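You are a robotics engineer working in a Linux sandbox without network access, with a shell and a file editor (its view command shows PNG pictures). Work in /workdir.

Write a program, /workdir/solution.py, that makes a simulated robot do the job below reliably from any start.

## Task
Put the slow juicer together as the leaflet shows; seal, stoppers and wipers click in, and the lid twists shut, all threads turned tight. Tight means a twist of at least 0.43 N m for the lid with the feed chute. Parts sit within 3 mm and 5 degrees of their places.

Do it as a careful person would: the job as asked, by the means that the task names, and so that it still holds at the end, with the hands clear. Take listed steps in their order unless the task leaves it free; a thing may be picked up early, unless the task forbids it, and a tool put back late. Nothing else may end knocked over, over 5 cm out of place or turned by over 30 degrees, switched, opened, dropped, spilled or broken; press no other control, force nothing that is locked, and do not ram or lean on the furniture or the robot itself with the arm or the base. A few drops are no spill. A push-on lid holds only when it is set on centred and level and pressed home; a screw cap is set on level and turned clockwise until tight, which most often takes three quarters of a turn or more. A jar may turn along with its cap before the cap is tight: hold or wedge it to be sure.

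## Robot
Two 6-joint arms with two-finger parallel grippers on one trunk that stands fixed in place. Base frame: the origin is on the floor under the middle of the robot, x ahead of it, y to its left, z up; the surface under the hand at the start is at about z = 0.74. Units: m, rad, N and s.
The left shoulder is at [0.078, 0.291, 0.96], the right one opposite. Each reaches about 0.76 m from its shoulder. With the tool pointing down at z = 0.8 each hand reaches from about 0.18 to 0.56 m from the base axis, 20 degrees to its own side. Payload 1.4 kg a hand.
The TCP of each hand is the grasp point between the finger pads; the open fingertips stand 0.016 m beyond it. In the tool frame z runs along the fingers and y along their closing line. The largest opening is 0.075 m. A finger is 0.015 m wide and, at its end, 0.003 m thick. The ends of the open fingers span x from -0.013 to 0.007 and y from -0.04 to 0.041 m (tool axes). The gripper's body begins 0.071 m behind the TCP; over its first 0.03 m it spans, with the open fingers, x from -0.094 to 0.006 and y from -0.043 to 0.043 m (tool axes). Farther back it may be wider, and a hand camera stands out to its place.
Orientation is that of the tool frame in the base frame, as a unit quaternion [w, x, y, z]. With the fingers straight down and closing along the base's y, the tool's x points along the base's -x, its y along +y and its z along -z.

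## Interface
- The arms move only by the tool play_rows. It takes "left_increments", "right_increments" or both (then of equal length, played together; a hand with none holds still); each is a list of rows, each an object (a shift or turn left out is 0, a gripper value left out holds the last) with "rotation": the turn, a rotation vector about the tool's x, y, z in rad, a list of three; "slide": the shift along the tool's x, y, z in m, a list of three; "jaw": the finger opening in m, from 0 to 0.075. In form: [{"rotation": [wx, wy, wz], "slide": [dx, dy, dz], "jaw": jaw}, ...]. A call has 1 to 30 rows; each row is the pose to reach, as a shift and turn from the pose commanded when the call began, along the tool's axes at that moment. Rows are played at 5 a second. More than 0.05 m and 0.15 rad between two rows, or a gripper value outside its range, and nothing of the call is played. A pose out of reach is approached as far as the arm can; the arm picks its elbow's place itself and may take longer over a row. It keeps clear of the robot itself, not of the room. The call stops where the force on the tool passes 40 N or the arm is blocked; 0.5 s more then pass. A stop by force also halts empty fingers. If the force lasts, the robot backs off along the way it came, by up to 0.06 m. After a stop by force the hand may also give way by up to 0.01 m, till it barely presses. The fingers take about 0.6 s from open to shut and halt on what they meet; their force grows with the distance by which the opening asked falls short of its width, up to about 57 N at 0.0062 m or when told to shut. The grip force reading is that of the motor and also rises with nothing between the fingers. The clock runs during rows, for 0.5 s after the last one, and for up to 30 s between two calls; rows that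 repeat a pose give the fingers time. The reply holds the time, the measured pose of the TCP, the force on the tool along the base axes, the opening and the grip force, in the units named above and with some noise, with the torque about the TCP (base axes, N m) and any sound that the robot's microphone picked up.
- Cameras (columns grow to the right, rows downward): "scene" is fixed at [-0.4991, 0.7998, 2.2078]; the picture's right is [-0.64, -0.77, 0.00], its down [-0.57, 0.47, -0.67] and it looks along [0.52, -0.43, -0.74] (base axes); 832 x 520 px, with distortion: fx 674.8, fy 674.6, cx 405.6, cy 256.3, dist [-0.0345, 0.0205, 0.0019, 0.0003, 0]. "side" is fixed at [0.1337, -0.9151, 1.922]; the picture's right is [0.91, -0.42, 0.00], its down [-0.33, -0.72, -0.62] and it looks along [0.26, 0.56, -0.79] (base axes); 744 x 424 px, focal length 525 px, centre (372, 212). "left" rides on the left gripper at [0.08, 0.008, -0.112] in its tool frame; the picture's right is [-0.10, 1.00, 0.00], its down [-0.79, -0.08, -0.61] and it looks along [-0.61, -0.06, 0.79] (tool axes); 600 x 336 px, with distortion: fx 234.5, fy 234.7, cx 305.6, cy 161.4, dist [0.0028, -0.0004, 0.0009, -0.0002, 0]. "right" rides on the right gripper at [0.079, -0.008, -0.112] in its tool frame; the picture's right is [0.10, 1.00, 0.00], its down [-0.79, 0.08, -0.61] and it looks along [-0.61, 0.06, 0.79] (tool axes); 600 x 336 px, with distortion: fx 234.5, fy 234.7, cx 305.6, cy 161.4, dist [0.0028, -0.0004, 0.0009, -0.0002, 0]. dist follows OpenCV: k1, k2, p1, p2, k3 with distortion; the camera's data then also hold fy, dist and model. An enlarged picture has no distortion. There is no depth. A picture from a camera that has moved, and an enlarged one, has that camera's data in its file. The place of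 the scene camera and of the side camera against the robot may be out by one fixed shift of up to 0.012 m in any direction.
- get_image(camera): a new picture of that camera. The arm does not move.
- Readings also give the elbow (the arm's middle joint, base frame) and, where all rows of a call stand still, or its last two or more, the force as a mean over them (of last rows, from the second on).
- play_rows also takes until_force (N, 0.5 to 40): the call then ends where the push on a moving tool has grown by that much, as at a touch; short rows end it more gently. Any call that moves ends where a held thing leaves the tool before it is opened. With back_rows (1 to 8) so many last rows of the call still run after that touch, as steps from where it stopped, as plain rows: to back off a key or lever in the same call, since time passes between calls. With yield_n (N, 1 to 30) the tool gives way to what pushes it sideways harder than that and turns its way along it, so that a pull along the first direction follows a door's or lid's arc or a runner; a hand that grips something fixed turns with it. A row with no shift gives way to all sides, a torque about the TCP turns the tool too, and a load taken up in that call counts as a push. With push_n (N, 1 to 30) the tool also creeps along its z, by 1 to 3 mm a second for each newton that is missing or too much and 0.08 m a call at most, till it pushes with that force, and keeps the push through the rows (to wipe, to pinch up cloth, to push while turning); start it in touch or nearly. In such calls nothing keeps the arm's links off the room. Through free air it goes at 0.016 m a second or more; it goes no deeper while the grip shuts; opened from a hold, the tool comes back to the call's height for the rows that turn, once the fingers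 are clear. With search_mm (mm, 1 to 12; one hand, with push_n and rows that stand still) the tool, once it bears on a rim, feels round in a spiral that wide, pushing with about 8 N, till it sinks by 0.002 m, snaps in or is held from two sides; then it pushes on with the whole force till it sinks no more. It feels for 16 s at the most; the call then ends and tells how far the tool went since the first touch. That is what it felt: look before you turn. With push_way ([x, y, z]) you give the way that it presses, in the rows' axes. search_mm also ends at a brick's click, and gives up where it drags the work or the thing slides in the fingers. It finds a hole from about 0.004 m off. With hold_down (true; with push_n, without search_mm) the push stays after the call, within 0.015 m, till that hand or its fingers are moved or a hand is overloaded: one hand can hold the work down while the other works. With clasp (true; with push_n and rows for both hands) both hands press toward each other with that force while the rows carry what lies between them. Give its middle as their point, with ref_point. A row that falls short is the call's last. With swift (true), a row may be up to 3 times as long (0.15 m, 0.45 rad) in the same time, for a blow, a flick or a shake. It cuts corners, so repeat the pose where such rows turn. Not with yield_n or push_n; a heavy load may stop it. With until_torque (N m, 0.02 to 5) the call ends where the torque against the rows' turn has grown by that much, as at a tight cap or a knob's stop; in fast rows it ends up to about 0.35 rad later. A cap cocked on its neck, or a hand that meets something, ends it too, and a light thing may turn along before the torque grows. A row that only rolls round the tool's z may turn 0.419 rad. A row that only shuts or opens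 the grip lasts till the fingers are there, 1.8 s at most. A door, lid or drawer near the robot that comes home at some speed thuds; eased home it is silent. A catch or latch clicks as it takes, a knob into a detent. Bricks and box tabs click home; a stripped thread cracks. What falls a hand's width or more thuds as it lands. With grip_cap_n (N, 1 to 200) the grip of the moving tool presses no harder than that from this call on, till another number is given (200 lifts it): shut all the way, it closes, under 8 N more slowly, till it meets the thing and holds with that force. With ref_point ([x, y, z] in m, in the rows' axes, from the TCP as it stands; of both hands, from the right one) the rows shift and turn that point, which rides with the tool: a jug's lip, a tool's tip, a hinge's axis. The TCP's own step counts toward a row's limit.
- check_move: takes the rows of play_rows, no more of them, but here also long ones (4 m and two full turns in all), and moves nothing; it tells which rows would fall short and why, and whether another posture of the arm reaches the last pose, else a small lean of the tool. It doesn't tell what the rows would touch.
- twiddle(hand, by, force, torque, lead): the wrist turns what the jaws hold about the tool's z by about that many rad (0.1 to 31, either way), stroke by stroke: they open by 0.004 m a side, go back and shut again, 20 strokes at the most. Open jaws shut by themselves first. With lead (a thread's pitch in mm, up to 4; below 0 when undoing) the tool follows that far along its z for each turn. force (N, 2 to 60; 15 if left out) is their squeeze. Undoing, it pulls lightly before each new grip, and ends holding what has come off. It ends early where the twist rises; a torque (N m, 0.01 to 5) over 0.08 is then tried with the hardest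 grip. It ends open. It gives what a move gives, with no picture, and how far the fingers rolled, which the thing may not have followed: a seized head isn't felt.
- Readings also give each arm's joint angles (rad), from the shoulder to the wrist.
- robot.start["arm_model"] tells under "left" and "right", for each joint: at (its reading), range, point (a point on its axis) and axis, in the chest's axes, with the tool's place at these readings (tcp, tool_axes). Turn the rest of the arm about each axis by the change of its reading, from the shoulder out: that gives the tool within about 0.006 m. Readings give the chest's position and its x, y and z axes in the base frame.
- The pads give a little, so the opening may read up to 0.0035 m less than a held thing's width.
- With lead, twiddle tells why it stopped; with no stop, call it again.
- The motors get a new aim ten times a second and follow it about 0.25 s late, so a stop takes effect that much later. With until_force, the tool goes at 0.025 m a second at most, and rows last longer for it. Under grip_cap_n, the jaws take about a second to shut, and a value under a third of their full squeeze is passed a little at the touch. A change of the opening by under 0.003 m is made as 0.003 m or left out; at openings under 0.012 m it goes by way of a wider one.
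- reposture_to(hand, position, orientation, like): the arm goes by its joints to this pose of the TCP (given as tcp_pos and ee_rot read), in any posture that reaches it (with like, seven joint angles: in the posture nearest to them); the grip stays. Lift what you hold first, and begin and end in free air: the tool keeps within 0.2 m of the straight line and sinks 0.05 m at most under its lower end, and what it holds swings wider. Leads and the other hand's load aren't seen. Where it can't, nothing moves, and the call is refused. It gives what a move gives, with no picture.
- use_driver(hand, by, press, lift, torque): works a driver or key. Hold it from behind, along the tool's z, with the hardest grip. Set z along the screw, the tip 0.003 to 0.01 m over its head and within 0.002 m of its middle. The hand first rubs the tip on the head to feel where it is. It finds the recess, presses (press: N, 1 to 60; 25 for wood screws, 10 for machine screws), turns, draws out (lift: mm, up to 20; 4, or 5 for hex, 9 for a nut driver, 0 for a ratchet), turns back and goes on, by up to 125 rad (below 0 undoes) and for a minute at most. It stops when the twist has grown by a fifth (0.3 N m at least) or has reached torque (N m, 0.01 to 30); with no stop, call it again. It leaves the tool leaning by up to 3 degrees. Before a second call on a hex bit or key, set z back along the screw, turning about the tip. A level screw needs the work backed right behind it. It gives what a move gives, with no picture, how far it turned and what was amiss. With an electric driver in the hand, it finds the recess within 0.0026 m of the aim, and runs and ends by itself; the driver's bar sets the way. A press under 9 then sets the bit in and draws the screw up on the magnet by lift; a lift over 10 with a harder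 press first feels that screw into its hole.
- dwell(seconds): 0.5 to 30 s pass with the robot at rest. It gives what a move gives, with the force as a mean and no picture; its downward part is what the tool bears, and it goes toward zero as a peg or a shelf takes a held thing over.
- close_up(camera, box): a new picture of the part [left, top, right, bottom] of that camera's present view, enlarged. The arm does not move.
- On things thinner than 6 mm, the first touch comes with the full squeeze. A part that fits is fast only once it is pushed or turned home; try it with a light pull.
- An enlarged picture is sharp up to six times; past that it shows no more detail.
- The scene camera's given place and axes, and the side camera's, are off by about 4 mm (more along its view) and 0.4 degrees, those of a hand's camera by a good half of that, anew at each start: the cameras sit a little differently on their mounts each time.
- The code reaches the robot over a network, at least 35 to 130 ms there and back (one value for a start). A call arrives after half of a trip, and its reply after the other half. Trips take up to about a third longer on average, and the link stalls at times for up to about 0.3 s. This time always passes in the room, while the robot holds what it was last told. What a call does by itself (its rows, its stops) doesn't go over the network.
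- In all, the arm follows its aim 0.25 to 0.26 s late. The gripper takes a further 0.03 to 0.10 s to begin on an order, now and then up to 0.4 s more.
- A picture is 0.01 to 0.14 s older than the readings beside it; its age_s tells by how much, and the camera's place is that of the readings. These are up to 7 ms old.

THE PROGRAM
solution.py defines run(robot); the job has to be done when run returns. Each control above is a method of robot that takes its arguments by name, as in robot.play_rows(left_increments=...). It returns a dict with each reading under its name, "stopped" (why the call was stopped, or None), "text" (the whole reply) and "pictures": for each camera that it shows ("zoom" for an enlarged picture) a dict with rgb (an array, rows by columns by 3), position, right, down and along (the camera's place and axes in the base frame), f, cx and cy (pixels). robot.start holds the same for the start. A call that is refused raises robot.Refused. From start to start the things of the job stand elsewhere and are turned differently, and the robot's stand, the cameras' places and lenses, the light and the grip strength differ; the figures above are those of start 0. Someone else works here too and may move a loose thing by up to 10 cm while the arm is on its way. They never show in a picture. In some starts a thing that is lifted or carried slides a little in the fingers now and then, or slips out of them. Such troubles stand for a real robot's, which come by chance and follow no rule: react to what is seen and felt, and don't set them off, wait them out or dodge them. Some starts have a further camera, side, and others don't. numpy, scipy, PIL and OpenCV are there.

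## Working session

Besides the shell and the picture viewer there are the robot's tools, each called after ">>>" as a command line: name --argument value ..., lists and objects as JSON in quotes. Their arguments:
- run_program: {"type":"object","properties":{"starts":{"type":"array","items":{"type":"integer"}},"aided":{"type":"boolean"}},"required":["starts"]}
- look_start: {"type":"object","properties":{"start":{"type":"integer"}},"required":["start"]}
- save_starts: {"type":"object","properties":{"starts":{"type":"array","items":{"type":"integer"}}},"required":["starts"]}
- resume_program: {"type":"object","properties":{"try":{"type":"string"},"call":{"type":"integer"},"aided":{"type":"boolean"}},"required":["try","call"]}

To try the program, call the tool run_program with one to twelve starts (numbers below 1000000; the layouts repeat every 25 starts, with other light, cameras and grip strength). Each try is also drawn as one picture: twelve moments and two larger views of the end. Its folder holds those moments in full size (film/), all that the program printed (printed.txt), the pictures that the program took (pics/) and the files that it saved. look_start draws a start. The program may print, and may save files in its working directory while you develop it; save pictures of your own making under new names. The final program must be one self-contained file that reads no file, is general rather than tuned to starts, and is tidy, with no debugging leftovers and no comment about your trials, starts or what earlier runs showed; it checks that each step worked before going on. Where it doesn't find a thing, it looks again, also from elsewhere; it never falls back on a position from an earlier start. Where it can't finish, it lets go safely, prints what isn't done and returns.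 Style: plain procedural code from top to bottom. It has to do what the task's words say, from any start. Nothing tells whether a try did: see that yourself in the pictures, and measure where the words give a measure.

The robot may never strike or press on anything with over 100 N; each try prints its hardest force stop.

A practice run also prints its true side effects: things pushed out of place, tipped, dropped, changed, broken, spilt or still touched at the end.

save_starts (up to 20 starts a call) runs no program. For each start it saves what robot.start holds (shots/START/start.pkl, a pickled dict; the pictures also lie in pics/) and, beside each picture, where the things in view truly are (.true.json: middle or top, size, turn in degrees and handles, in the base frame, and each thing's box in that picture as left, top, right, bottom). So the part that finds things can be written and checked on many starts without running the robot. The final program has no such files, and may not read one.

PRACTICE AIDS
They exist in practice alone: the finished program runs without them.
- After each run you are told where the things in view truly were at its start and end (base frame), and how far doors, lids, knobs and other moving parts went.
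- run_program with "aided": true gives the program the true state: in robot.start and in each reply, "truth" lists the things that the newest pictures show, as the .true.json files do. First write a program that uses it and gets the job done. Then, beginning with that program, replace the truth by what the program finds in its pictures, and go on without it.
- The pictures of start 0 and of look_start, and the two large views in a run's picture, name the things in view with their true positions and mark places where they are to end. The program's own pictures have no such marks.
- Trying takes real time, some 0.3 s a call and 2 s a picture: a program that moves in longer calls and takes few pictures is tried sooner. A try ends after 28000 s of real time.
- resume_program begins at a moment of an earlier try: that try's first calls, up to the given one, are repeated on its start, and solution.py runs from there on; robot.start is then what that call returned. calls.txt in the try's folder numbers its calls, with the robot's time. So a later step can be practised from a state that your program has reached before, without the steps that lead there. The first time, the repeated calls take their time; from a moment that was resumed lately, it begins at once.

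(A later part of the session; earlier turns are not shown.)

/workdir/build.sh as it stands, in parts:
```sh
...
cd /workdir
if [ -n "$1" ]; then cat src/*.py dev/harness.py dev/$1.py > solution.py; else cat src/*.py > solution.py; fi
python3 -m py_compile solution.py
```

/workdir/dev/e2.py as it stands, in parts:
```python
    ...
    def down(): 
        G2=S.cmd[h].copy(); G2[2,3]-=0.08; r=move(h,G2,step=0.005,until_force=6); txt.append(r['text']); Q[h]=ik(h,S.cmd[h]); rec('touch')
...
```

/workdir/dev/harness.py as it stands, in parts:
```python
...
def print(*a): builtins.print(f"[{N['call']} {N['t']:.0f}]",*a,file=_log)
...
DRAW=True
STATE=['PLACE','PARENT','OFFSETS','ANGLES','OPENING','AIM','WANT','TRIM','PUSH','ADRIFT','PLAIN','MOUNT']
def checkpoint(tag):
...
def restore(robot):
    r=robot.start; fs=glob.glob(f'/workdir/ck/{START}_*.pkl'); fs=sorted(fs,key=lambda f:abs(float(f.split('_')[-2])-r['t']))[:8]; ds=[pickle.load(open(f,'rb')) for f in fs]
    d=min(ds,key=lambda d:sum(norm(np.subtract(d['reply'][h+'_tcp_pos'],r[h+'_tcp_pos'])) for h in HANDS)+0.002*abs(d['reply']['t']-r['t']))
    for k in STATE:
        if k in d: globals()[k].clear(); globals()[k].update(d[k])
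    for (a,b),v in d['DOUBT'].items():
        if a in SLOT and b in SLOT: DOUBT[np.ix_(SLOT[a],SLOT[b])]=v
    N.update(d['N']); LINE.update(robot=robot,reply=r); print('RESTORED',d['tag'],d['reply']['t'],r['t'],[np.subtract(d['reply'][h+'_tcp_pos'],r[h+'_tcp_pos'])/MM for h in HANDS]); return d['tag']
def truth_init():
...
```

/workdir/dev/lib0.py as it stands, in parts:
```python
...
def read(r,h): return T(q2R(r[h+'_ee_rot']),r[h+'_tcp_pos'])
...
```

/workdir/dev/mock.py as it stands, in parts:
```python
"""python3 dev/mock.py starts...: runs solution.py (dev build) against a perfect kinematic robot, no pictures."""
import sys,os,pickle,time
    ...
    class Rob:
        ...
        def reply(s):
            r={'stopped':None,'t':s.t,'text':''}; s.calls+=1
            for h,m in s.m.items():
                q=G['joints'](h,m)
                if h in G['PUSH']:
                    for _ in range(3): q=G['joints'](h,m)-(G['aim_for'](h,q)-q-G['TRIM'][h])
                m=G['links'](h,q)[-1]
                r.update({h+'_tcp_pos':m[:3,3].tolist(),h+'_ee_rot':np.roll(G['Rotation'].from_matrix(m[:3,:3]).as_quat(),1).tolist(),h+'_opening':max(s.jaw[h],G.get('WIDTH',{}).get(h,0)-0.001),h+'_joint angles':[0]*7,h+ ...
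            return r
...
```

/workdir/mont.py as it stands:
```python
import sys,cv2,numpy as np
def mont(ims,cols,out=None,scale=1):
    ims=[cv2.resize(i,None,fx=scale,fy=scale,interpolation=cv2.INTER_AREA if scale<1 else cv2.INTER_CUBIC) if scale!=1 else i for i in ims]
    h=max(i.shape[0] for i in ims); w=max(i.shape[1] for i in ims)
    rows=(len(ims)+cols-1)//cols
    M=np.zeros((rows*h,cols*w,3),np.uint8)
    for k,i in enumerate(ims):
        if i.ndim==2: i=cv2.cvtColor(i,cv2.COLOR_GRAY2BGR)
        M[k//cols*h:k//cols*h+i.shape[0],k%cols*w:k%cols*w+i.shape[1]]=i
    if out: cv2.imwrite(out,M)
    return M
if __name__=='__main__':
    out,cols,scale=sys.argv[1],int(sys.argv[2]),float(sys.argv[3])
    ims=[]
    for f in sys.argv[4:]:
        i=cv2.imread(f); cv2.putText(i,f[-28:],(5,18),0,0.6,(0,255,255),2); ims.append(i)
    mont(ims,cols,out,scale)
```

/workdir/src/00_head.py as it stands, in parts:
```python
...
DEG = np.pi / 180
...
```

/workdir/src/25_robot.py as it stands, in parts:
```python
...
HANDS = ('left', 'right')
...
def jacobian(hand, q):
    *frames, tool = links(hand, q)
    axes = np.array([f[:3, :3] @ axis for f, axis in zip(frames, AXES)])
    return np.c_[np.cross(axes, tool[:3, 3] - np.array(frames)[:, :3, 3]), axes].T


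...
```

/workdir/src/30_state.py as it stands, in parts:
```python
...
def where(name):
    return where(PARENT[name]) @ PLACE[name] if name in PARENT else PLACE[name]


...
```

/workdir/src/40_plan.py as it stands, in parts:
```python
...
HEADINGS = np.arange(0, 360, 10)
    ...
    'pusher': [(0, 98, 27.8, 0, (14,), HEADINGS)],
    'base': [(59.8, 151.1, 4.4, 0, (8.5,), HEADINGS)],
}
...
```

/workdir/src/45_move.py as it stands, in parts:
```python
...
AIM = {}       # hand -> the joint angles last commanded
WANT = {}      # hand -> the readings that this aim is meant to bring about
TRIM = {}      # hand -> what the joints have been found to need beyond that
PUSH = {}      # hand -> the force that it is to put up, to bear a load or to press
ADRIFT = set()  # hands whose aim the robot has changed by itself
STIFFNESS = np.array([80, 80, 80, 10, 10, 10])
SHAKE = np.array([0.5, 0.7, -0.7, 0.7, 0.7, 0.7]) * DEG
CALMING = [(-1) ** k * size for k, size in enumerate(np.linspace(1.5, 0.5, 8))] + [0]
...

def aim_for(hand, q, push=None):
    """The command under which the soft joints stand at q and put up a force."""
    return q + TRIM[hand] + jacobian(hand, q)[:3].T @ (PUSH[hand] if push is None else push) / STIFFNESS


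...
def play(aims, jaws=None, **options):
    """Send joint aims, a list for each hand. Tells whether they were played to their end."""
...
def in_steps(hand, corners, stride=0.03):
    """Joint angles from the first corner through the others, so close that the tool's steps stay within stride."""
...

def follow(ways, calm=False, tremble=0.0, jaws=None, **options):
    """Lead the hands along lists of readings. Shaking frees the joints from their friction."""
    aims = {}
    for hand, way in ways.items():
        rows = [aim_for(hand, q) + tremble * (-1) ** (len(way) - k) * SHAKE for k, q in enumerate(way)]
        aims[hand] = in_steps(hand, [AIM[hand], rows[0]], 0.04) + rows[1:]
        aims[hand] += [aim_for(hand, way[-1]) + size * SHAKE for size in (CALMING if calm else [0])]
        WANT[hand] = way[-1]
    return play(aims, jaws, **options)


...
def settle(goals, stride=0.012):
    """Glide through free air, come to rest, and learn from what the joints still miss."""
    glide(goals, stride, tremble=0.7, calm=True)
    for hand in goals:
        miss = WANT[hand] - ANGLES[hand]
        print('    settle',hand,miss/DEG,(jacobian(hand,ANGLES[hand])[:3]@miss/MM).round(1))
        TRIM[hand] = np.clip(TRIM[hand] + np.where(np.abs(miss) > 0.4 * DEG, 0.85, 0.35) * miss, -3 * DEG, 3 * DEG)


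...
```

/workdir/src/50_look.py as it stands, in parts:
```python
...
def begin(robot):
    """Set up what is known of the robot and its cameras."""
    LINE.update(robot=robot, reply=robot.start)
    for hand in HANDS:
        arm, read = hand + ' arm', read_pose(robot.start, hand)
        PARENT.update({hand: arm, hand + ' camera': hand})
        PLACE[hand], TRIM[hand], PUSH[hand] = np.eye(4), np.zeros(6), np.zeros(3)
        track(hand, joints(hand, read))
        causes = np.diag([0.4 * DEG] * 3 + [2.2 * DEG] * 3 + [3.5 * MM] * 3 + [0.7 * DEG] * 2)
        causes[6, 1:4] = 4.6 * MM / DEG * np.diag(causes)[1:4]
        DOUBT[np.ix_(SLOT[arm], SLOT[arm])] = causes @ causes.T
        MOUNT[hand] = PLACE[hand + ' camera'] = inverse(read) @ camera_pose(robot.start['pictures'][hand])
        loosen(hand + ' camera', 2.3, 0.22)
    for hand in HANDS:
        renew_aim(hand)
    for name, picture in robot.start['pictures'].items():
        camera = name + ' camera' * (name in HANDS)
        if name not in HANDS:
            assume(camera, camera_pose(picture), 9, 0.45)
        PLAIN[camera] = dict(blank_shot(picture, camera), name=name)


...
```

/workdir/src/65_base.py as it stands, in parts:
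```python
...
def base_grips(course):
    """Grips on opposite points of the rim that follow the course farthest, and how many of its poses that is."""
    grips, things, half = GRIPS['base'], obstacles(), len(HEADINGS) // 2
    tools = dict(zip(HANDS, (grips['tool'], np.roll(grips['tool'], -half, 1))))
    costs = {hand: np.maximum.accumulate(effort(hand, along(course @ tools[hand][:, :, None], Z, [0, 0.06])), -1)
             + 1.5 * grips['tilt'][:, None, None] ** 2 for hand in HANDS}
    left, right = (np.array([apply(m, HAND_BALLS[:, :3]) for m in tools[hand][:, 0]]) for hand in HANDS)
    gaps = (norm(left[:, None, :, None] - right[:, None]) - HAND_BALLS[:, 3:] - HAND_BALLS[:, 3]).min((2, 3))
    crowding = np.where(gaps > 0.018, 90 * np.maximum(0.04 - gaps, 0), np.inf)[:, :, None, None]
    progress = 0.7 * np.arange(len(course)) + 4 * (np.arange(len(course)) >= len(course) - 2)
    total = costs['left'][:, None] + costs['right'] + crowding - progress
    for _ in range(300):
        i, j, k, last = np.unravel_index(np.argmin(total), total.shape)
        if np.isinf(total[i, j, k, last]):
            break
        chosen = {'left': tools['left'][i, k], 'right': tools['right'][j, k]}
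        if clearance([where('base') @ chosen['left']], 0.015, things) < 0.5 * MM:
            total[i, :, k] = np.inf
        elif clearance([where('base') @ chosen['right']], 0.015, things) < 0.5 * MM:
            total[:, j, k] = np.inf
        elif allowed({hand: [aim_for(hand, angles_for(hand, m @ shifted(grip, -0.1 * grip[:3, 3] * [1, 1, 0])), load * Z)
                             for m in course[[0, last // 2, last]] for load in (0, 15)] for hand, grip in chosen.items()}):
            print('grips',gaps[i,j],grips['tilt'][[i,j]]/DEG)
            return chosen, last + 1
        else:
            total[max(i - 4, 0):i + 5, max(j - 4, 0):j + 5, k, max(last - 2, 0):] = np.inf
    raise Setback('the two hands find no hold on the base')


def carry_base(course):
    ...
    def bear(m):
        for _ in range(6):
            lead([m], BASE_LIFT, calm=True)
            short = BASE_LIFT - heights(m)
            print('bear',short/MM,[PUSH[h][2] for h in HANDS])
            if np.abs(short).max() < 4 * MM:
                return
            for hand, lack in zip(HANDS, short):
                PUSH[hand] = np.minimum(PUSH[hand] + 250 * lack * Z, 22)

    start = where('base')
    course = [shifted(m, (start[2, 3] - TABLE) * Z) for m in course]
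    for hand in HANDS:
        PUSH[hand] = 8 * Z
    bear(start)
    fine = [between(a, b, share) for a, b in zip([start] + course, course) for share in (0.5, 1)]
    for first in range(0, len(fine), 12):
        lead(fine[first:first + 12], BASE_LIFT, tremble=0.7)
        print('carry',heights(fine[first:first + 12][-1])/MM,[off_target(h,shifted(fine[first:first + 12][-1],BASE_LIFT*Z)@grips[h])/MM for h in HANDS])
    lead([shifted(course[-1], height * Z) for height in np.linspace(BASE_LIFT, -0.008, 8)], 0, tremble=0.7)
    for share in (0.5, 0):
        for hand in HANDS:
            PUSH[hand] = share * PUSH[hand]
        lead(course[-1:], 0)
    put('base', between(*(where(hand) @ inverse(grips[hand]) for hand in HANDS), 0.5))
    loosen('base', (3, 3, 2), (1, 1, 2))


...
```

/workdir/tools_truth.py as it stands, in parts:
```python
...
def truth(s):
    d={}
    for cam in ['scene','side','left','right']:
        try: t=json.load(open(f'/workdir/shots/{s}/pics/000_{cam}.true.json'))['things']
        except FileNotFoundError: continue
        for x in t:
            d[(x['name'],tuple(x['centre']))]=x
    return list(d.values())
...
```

View /workdir/v/leaf.png

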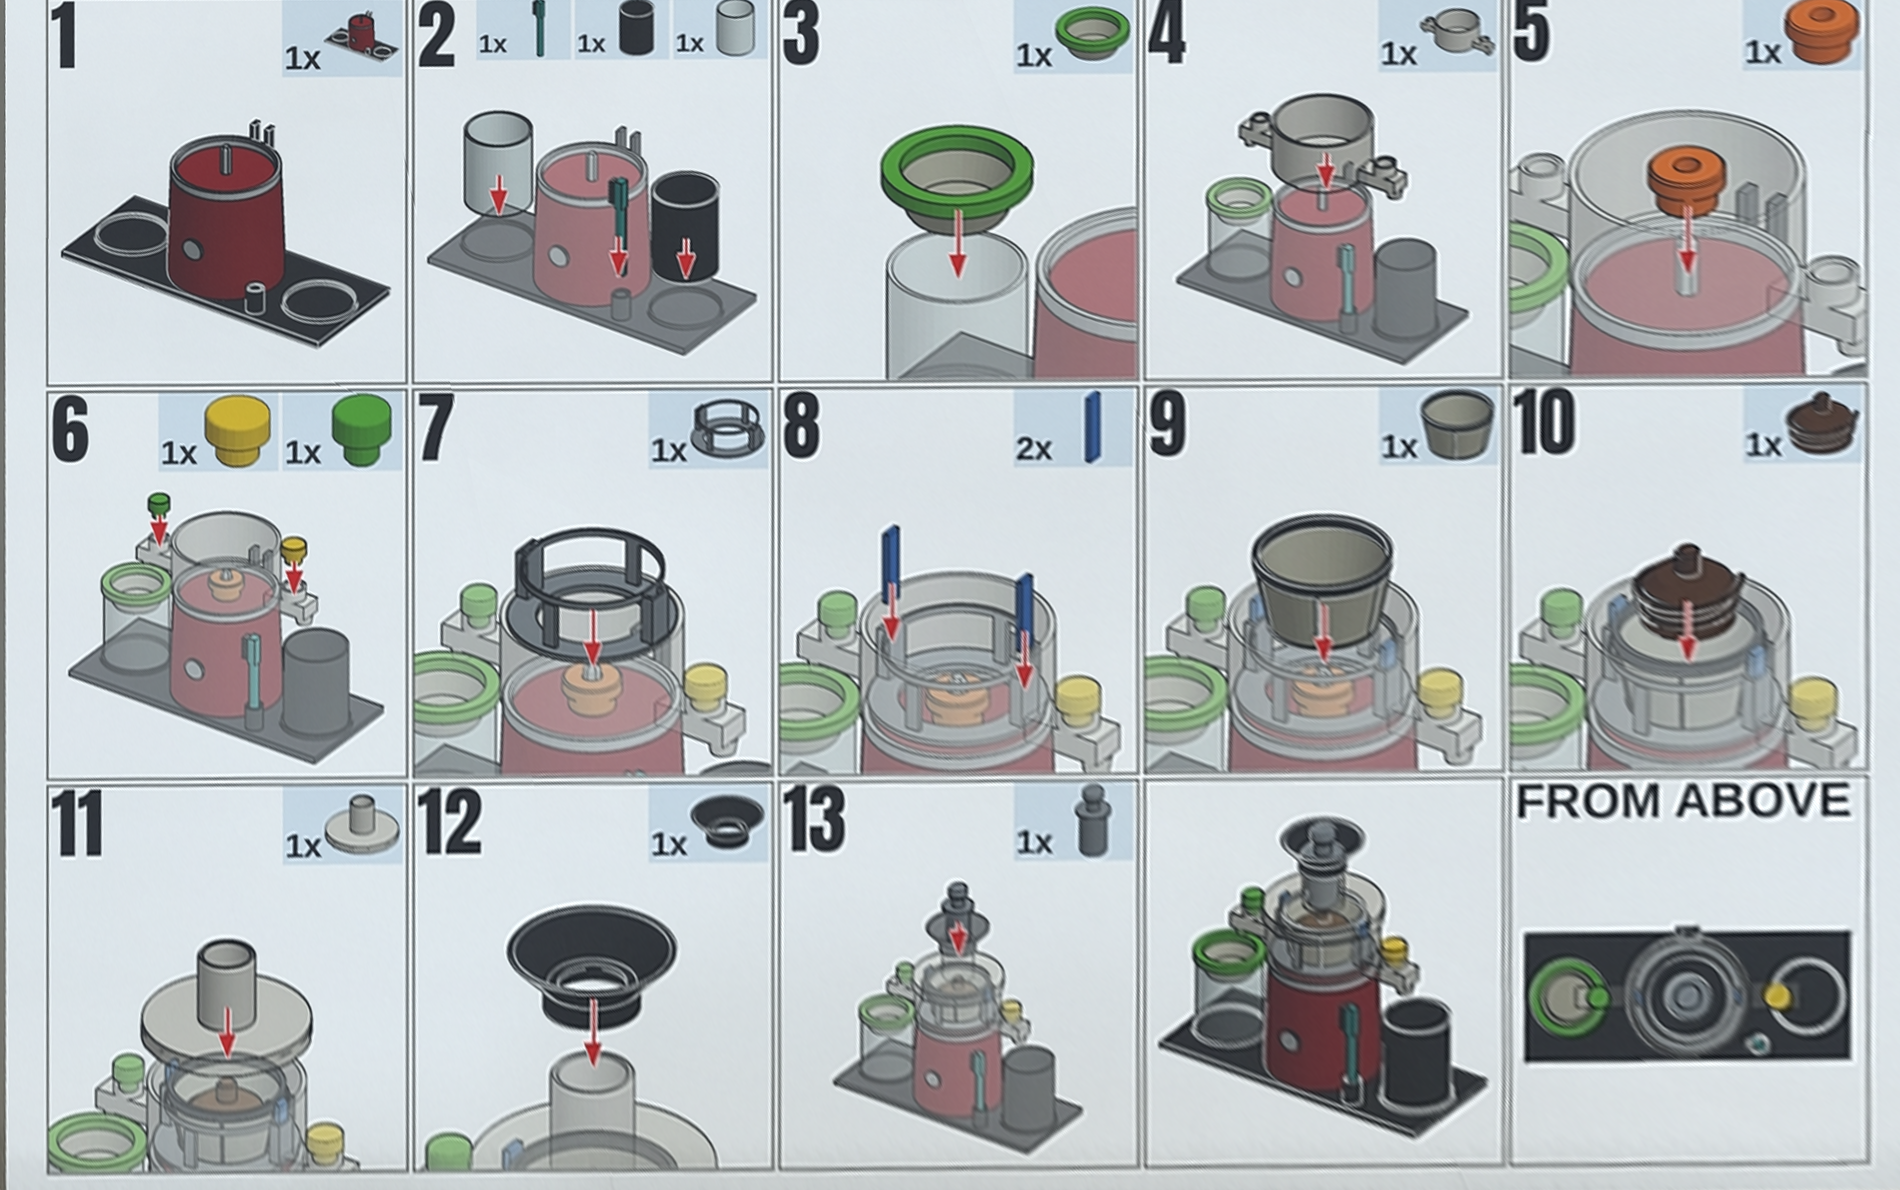

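View /workdir/start0/pics/000_scene.png

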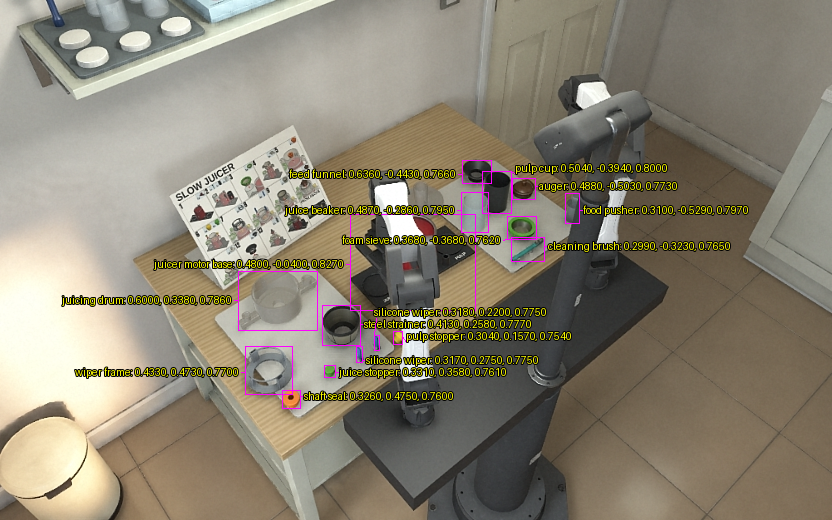

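```bash
cd /workdir && cut -c1-190 runs/020_start1/log.txt | tail -62; cat tools_truth.py; sed -n 1,44p dev/env.py
```

```text
[3 2]   ov1 le left:0.82[0. 0. 0.]
[4 2]   ov2 ri right:0.83[0. 0. 0.]
[6 2]   ov3 sc,si base:0.65[ 0.5 -0.8  0.1]
[9 6]   ov4 le,le base:0.50 seal:0.79 pulp stopper:0.44 frame:0.33 wiper 1:0.82 wiper 2:0.81 strainer:0.46
[11 6]   ov5 ri,ri base:0.61 brush:0.83 cup:0.92 beaker:0.67 sieve:0.84 pusher:0.64
[14 9]   ov6 le,le base:0.57 drum:0.33
[16 9]   ov7 ri,ri base:0.59 cup:0.90 beaker:0.70 auger:0.48 lid:0.55 funnel:0.51
[19 13]   ov8 le,le base:0.60 brush:0.64 drum:0.31 juice stopper:0.61 strainer:0.54
[21 13]   ov9 ri,ri base:0.54 cup:0.60 beaker:0.57 pulp stopper:0.62 wiper 2:0.46 lid:0.53 funnel:0.50
[24 18]   ov10 le,le base:0.40 drum:0.33 juice stopper:0.54 frame:0.58 strainer:0.52
[26 18]   ov11 ri,ri base:0.62 cup:0.58 beaker:0.47 sieve:0.84 auger:0.33 lid:0.51 funnel:0.53 pusher:0.78
[26 18] offsets [array([-0.22,  0.55, -0.01,  0.88, -0.69,  0.29,  4.71, -0.99,  1.1 ,  0.01, -0.49]), array([ 0.29,  0.12,  0.12,  3.31,  0.45, -3.68, 15.08, -0.52, -3.93,  0.53, -0.32])]
[27 20] CHECKPOINT survey call 27
[29 22]   check: left hand would fall short: row 3, 5 (row 3: the arm would meet the other arm; short by 0.094 m and 0.471 rad; another posture of 
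[30 22]   check: left hand would fall short: row 3 (row 3: the arm would meet the other arm; short by 0.088 m and 0.471 rad; another posture of the
[31 22]   check: right hand would fall short: row 2 (row 2: the arm would meet the other arm; short by 0.04 m and 0.122 rad; another posture of the
[32 22]   check: right hand would fall short: row 2, 3 (row 2: the arm would meet the other arm; short by 0.079 m and 0.244 rad; another posture of
[33 22]   check: right hand would fall short: row 2, 3 (row 2: the arm would meet the other arm; short by 0.084 m and 0.262 rad; another posture of
[34 22]   check: right hand would fall short: row 2 (row 2: the arm would meet the other arm; short by 0.047 m and 0.157 rad; another posture of th
[35 22]   check: left hand would fall short: row 3, 5 (row 3: the arm would meet the other arm; short by 0.066 m and 0.367 rad; another posture of 
[36 22]   check: left hand would fall short: row 3, 4, 5 (row 3: the arm would meet the other arm; short by 0.077 m and 0.454 rad; another posture 
[37 22]   check: left hand would fall short: row 1, 2, 3, 4 (row 1: the arm would meet the other arm; short by 0.013 m and 0.017 rad; another postu
[38 22]   check: left hand would fall short: row 6 (row 6: the arm would meet the other arm; short by 0.089 m and 0.314 rad; another posture of the
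[39 22]   check: left hand would fall short: row 3 (row 3: the arm would meet the other arm; short by 0.087 m and 0.454 rad; another posture of the
[40 22] grips 0.04562406812475321 [-5. 65.]
[40 22] stroke 19 19 [ 0.3  -0.02] -90.0
[45 36]   ov12 le,ri base:0.66[ 0. -0.  0.]
[46 39]     settle left [ 0.07  0.2  -0.45  0.    0.13  0.16] [ 1.7 -0.7  0.8]
[46 39]     settle right [-0.09 -0.11 -0.28  0.62 -0.26 -0.1 ] [-0.2 -0.4  1.3]
[48 39]   ov13 le,ri base:0.65[ 0. -0.  0.]
[48 39] above 2.6250754361595137
[49 42]     settle left [ 0.01  0.04  0.26 -0.06 -0.15  0.1 ] [-0.6  0.9 -1.6]
[49 42]     settle right [ 0.06 -0.16 -0.06 -0.56  0.    0.09] [1.3 1.2 3.3]
[51 42]   ov14 le,ri base:0.64[ 0.  0. -0.]
[51 42] above 3.0373332001055293
[52 45]     settle left [-0.1  -0.04  0.16  0.09  0.06 -0.14] [-1.4 -0.3 -0.4]
[52 45]     settle right [ 0.06 -0.17  0.24 -0.27  0.13  0.05] [-0.3  0.1  0.5]
[54 45]   ov15 le,ri base:0.65[-0. -0. -0.]
[54 45] above 1.6687582091319972
[55 49]     settle left [-0.04 -0.12  0.22 -0.01 -0.18 -0.11] [-0.6  0.6 -0.4]
[55 49]     settle right [ 0.    0.37 -0.05 -0.12 -0.02 -0.03] [ 0.1  0.1 -2.6]
[55 49] at 2.7689417620080543
[56 51]     settle left [ 0.01 -0.    0.14 -0.19  0.02  0.03] [ 0.1 -0.  -0.5]
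[56 51]     settle right [-0.    0.09 -0.06  0.33 -0.09 -0.01] [-0.7 -0.1 -1.3]
[56 51] at 1.4576882724955982
[58 55] bear [12.09 10.39] [np.float64(8.0), np.float64(8.0)]
[59 58] bear [9.37 7.79] [np.float64(11.021970877105204), np.float64(10.598471475686228)]
[60 61] bear [4.08 1.45] [np.float64(13.364774395275322), np.float64(12.546923944512969)]
[61 63] bear [ 1.17 -2.15] [np.float64(14.385318032310007), np.float64(12.910022910405171)]
[62 66] carry [15.81 18.5 ] [array([-0.26, -1.97,  0.19]), array([-0.5 , -2.79, -2.5 ])]
[63 70] carry [16.4  19.04] [array([-1.48, -3.42, -0.4 ]), array([-2.74, -3.75, -3.04])]
[64 73] carry [17.97 18.94] [array([-2.18, -3.76, -1.97]), array([-0.32, -3.03, -2.94])]
[65 74] carry [17.98 18.99] [array([-1.98, -4.06, -1.98]), array([-0.03, -2.92, -2.99])]
[73 82]   ov16 sc,si,le base:0.61[ 4.   0.5 -1.2]
[74 85] CHECKPOINT base call 74
[74 85] END real 79 cpu 9
import json,glob,collections,sys
def truth(s):
    d={}
    for cam in ['scene','side','left','right']:
        try: t=json.load(open(f'/workdir/shots/{s}/pics/000_{cam}.true.json'))['things']
        except FileNotFoundError: continue
        for x in t:
            d[(x['name'],tuple(x['centre']))]=x
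    return list(d.values())
if __name__=='__main__':
    by=collections.defaultdict(list)
    for s in range(20):
        for x in truth(s): by[x['name']].append((s,x))
    for n,l in by.items():
        print(n, l[0][1]['size'], set(tuple(x['size']) for s,x in l))
        print('   '+' | '.join(f"{s}:{x['centre'][0]:.3f},{x['centre'][1]:.3f},{x['centre'][2]:.3f} {x['yaw']:.0f}"+(f" T{x['tilt']}" if x['tilt'] else '') for s,x in l))
import pickle,sys,time,json,os
sys.path.insert(0,'/workdir')
from mont import mont
for f in('00_head','10_solids','25_robot','30_fit'): exec(open(f'/workdir/src/{f}.py').read())
np.set_printoptions(precision=3, suppress=True, linewidth=200)
exec(open('/workdir/dev/params.py').read())
if os.path.exists('/workdir/dev/P.json'): P.update(json.load(open('/workdir/dev/P.json')))
PARTS=build(P); PIXEL_ORIGIN=0.0
NAMES={'juicer motor base':'base','juice beaker':'beaker','foam sieve':'sieve','pulp cup':'cup','cleaning brush':'brush','juicing drum':'drum','wiper frame':'frame','steel strainer':'strainer','auger':'auger','feed funnel':'funnel','food pusher':'pusher','shaft seal':'seal','juice stopper':'juice stopper','pulp stopper':'pulp stopper','lid':'lid'}
def campose(p):
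    R=np.array([p['right'],p['down'],p['along']]).T; u,s,v=np.linalg.svd(R); return pose(u@v,p['position'])
def truth_poses(tr):
    out={}; w=0
    for t in tr:
        n=NAMES.get(t['name'])
        if n is None: w+=1; n=f'wiper {w}'
        c=np.array(t['centre']); R=turn(Z*t['yaw']*DEG); mid=np.array([0,0,t['size'][2]/2])
        if n=='brush': R=R@np.array([[0,-1,0],[0,0,-1],[1,0,0.]]); mid=np.array([0.004,0,0.0625])
        if n=='base': mid[1]=0.003
        if n=='drum': mid[1]=0.005
        if n=='lid': mid[2]=0.032
        out[n]=pose(R,c-R@mid)
    return out
def draw(shot,names,crop=True,size=450,label='',raw=False):
    im=shot['rgb'][...,::-1].copy(); pts=[]
    for n in names:
        s=scan(shot,n,0.002)
        if s: pts.append((s['pixels'],match(s,0)[3]))
    if not pts: return np.zeros((size,size,3),np.uint8)
    a=np.vstack([p for p,w in pts]); c=(a.min(0)+a.max(0))/2; r=(a.max(0)-a.min(0)).max()/2*1.12+6
    if not crop: c=shot['size']/2; r=c.max()
    k=size/(2*r); A=np.array([[k,0,size/2-k*c[0]],[0,k,size/2-k*c[1]]]); im=cv2.warpAffine(im,A,(size,size),flags=cv2.INTER_CUBIC)
    for p,w in [] if raw else pts:
        for q,x in zip(p@A[:,:2].T+A[:,2],w): cv2.circle(im,(int(q[0]*16),int(q[1]*16)),17,(255,255,0) if x>0.3 else (0,0,255),-1,cv2.LINE_AA,4)
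    if sh_flip(shot): im=im[::-1,::-1].copy()
    cv2.putText(im,label,(4,14),0,0.5,(255,0,255),2); return im
def rd(r,h): q=r[h+'_ee_rot']; return pose(Rotation.from_quat([*q[1:],q[0]]).as_matrix(),r[h+'_tcp_pos'])
def saveP(): json.dump(P,open('/workdir/dev/P.json','w'))
def add_robot(sh,r,campose_,own=None):
    for h in HANDS:
        M=rd(r,h); mine=h==own
        sol=hand_solids(M,r[h+'_opening'])+([] if mine else [(LENS,M)]+arm_solids(h,joints(h,M)[0]))
        sh['robot']+=[(p,np.linalg.inv(m)@campose_,0.001 if mine else 0.012) for p,m in sol]
def sh_flip(shot): return where(shot['camera'])[2,1]>0
```

```bash
cd /workdir && python3 -c "
from tools_truth import truth
import numpy as np
for s in range(20):
    tr=truth(s)
    b=[t for t in tr if 'base' in t['name']][0]
    print(s,'base',np.round(b.get('middle',b.get('top')),2)[:2],b.get('turn'),'|',' '.join(f\"{t['name'].split()[-1]}:{t['tilt']}\" for t in tr if t.get('tilt') and t['tilt']>2), '| n',len(tr))
print(truth(0)[0])
"
```

```text
Traceback (most recent call last):
  File "<string>", line 7, in <module>
    print(s,'base',np.round(b.get('middle',b.get('top')),2)[:2],b.get('turn'),'|',' '.join(f"{t['name'].split()[-1]}:{t['tilt']}" for t in tr if t.get('tilt') and t['tilt']>2), '| n',len(tr))
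                   ~~~~~~~~^^^^^^^^^^^^^^^^^^^^^^^^^^^^^^^^
TypeError: unsupported operand type(s) for *: 'NoneType' and 'float'
```

```bash
cd /workdir && python3 -c "
from tools_truth import truth
import numpy as np
for s in range(20):
    tr=truth(s)
    b=[t for t in tr if 'base' in t['name']][0]
    print(s,'base',np.round(b['centre'],2)[:2],round(b['yaw']),'|',' '.join(f\"{t['name'].split()[-1]}:{t['tilt']}\" for t in tr if t.get('tilt') and t['tilt']>2), '| n',len(tr))
print(truth(0)[0])
"
```

```text
0 base [ 0.48 -0.04] -92 | brush:90 stopper:66 | n 16
1 base [0.46 0.02] -22 | brush:90 auger:13 funnel:11 stopper:66 | n 16
2 base [ 0.51 -0.07] 1 | brush:90 auger:15 funnel:10 | n 16
3 base [0.48 0.01] 173 | brush:90 funnel:14 | n 16
4 base [ 0.38 -0.1 ] 4 | brush:90 stopper:66 | n 16
5 base [0.58 0.03] -20 | brush:90 pusher:85 seal:20 | n 16
6 base [ 0.57 -0.03] 9 | brush:90 seal:19 | n 16
7 base [0.49 0.04] 179 | beaker:9 brush:90 pusher:85 seal:24 | n 16
8 base [0.44 0.01] -180 | brush:90 pusher:85 seal:72 | n 16
9 base [ 0.54 -0.05] 28 | brush:90 auger:12 | n 16
10 base [0.48 0.08] 8 | brush:90 | n 16
11 base [ 0.55 -0.08] 165 | brush:90 | n 16
12 base [0.45 0.02] -28 | brush:90 | n 16
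13 base [ 0.43 -0.03] 6 | brush:90 seal:19 | n 16
14 base [0.6  0.04] -2 | brush:90 frame:7 funnel:15 seal:24 | n 16
15 base [0.43 0.01] -95 | brush:90 | n 16
16 base [ 0.54 -0.06] 160 | brush:90 stopper:66 | n 16
17 base [ 0.5 -0. ] 5 | brush:90 funnel:15 seal:72 | n 16
18 base [0.53 0.02] -164 | brush:90 stopper:66 | n 16
19 base [0.59 0.05] -40 | brush:90 auger:11 funnel:15 | n 16
{'name': 'juicer motor base', 'centre': [0.48, -0.04, 0.827], 'size': [0.35, 0.146, 0.175], 'yaw': -92.0, 'tilt': 0, 'foot_top_z': [0.74, 0.915], 'box': [411, 129, 619, 257]}
```

```bash
cd /workdir && python3 - <<'E'
import re
def sub(f,a,b):
    s=open(f).read(); assert a in s,(f,a); open(f,'w').write(s.replace(a,b))
sub('src/40_plan.py',"'base': [(59.8, 151.1, 4.4, 0, (8.5,), HEADINGS)]","'base': [(59.8, 151.1, 4.4, 3, (8.5,), HEADINGS)]")
sub('src/65_base.py',"np.where(gaps > 0.018, 90 * np.maximum(0.04 - gaps, 0), np.inf)","np.where(gaps > 0.03, 90 * np.maximum(0.045 - gaps, 0), np.inf)")
sub('src/65_base.py',"PUSH[hand] = 8 * Z","PUSH[hand] = 12.5 * Z")
sub('src/45_move.py','''def follow(ways, calm=False, tremble=0.0, jaws=None, **options):
    """Lead the hands along lists of readings. Shaking frees the joints from their friction."""
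    aims = {}
    for hand, way in ways.items():
        rows = [aim_for(hand, q) + tremble * (-1) ** (len(way) - k) * SHAKE for k, q in enumerate(way)]
        aims[hand] = in_steps(hand, [AIM[hand], rows[0]], 0.04) + rows[1:]
        aims[hand] += [aim_for(hand, way[-1]) + size * SHAKE for size in (CALMING if calm else [0])]
        WANT[hand] = way[-1]
    return play(aims, jaws, **options)
''','''def follow(ways, calm=False, tremble=0.0, down=(0,), jaws=None, **options):
    """Lead the hands along lists of readings, pressing down with a force for each; the last force stays.

    Shaking frees the joints from their friction.
    """
    aims = {}
    for hand, way in ways.items():
        rows = [aim_for(hand, q, down[min(k, len(down) - 1)]) for k, q in enumerate(way)]
        shaken = [row + tremble * (-1) ** (len(way) - k) * SHAKE for k, row in enumerate(rows)]
        aims[hand] = in_steps(hand, [AIM[hand], shaken[0]], 0.04) + shaken[1:]
        aims[hand] += [rows[-1] + size * SHAKE for size in (CALMING if calm else [0])]
        WANT[hand] = way[-1]
    return play(aims, jaws, **options)
''')
sub('src/45_move.py','''def aim_for(hand, q, push=None):
    """The command under which the soft joints stand at q and put up a force."""
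    return q + TRIM[hand] + jacobian(hand, q)[:3].T @ (PUSH[hand] if push is None else push) / STIFFNESS''','''def aim_for(hand, q, down=0.0):
    """The command under which the soft joints stand at q, bear the hand's load and press down with a force."""
    return q + TRIM[hand] + jacobian(hand, q)[2] * (LOAD[hand] - down) / STIFFNESS''')
sub('src/45_move.py',"PUSH = {}      # hand -> the force that it is to put up, to bear a load or to press","LOAD = {}      # hand -> the weight that it bears")
sub('src/45_move.py',"np.where(np.abs(miss) > 0.4 * DEG, 0.85, 0.35) * miss","miss - np.clip(0.7 * miss, -0.3 * DEG, 0.3 * DEG)")
sub('src/50_look.py',"PLACE[hand], TRIM[hand], PUSH[hand] = np.eye(4), np.zeros(6), np.zeros(3)","PLACE[hand], TRIM[hand], LOAD[hand] = np.eye(4), np.zeros(6), 0.0")
s=open('src/65_base.py').read()
s=s.replace("[1, 1, 0])), load * Z)","[1, 1, 0])), -load)").replace("[PUSH[h][2] for h in HANDS]","LOAD").replace("PUSH[hand] = np.minimum(PUSH[hand] + 250 * lack * Z, 22)","LOAD[hand] = min(LOAD[hand] + 250 * lack, 22)").replace("PUSH[hand] = 12.5 * Z","LOAD[hand] = 12.5").replace("PUSH[hand] = share * PUSH[hand]","LOAD[hand] *= share")
open('src/65_base.py','w').write(s)
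s=open('dev/harness.py').read().replace("'TRIM','PUSH',","'TRIM','LOAD',").replace("    N.update(d['N']);","    for h in HANDS: LOAD.setdefault(h,0.0)\n    N.update(d['N']);"); open('dev/harness.py','w').write(s)
s=open('dev/mock.py').read().replace("G['PUSH']","G['LOAD']"); open('dev/mock.py','w').write(s)
E
grep -n PUSH src/*.py; cat dev/reach.py; cat dev/m2.py | head -40
```

```text
exec(open('/workdir/dev/env2.py').read())
def study(s,mode):
    tr=truth(s); PLACE.clear(); PARENT.clear(); PLACE.update(truth_poses(tr)); out=[]
    for n,m in PLACE.items():
        if n not in('brush','base'): m[2,3]=max(m[2,3],MAT)
    PLACE['lid']=standing([PLACE['funnel'][0,3],PLACE['funnel'][1,3]+0.14,MAT])
    b=PLACE['base']; w=(PLACE['wiper 1'][:3,3]+PLACE['wiper 2'][:3,3])/2; edge=w[0]-0.08; yaw=heading(b[:3,0])
    if mode=='pull': PLACE['base']=standing([max(edge+0.16,0.37),0.02,TABLE],yaw if abs(abs(yaw)-1.57)<.3 else round(yaw/np.pi)*np.pi)
    if mode=='turn': PLACE['base']=standing([max(edge+0.09,0.30),b[1,3]+np.clip(0.02-b[1,3],-.015,.015),TABLE],-np.pi/2)
    if mode=='diag': PLACE['base']=standing([max(edge+0.15,0.34),b[1,3]+np.clip(0.02-b[1,3],-.025,.025),TABLE],-np.pi/4 if abs(yaw)<2 else -3*np.pi/4)
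    t=time.time()
    for n in os.environ.get("N","").split(",") if os.environ.get("N") else SEATS:
        h='left' if PLACE[n][1,3]>0 else 'right'
        A=station(h,n,PLACE[n],0.04,0.005); B=seat_station(h,n); r=best_pair(n,A,B,SYMMETRY.get(n,10))
        if r is None:
            r2=best_pair(n,B,B,10); r3=best_pair(n,A,A,10)
            out.append('  '+('P' if r3 is None else '-')+('S' if r2 is None else '-')+'    ')
        else: out.append(f"{GRIPS[n]['tilt'][r[1]]/DEG:4.0f}/{r[0]:3.1f}")
        PLACE[n]=seat_of(n)
    b=PLACE['base']; print(f'{s:2d} {mode:5s} {b[0,3]:.2f} {b[1,3]:5.2f} {heading(b[:3,0])/DEG:5.0f}',''.join(out),f'{time.time()-t:.1f}s')
print(' '*26,''.join(f'{n[:7]:8s}' for n in SEATS))
for mode in sys.argv[1:]:
    for s in range(20): study(s,mode)
@guard
def run(robot):
    global DRAW
    DRAW=False
    begin(robot); truth_init(); dev_survey(); names=[n for n in PARTS if n in PLACE]; out=[]; rng=np.random.default_rng(START)
    for h in HANDS: travel(h,tool_pose(h,0.15,0.56,1.0,70,0))
    look(names,fixed_cameras())
    for h in HANDS:
        for k in range(26):
            n=rng.choice(['base']*3+(['frame','strainer'] if h=='left' else ['cup','sieve'])); tg=middle(n)+(0.03*Z if n=='base' else 0)
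            tools,ways=view_poses(h,tg,(0.22,0.3,0.36)); ok=np.flatnonzero(effort(h,tools[:,None])<2)
            for i in rng.permutation(ok):
                if clearance([tools[i]],WIDEST,obstacles()).min()>0.019 and tools[i][0,3]<0.62 and tools[i][2,3]>0.86 and ways[i][2]>0.3: break
            try: travel(h,tools[i],calm=True)
            except Setback as e: print(e); continue
            call('dwell',seconds=0.5)
            loosen(h,6,2); shots=[enlarge(h+' camera',b) for b in([10,0,310,168],[290,0,590,168])]+[shoot_at(h+' camera',n)]
            r=measure([(shots[2],n)]+[(s,m) for m in names for s in shots[:2]])
            nodes=nodes_of(h); out.append(dict(h=h,q=ANGLES[h].copy(),aim=AIM[h].copy(),true=where(h),sup=r,sd=unsure(h,'base'),place={m:where(m) for m in names}))
            PLACE[h]=np.eye(4); forget(h)
        travel(h,tool_pose(h,0.15,0.56,1.0,70,0))
    pickle.dump(out,open('arm.pkl','wb'))
    # self-collision probing
    travel('left',tool_pose('left',0.36,0.06,1.12,-25,25)); travel('right',tool_pose('right',0.3,0.36,1.12,0,20)); pr=[]
    for j,(az,tl) in enumerate([(-25,25),(-60,40),(20,15)]):
        travel('left',tool_pose('left',0.36,0.06,1.12,az,tl),calm=True)
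        for k in range(25):
            A=tool_pose('right',0.36+rng.uniform(-.08,.08),0.26,1.12+rng.uniform(-.06,.08),rng.uniform(-60,40),rng.uniform(0,55))
            way=[shifted(A,d*Y) for d in np.arange(0,0.29,0.01)]
            if slack(joints('right',np.array(way))).min()<0.05: continue
            back=inverse(links('right',AIM['right'])[-1])
            r=robot.r.check_move(right_increments=[{'slide':(back@m)[:3,3].tolist(),'rotation':turn_of(back@m).tolist()} for m in way])
            pr.append((ANGLES['left'].copy(),way,r['text']))
    pickle.dump(pr,open('probe.pkl','wb'))
```

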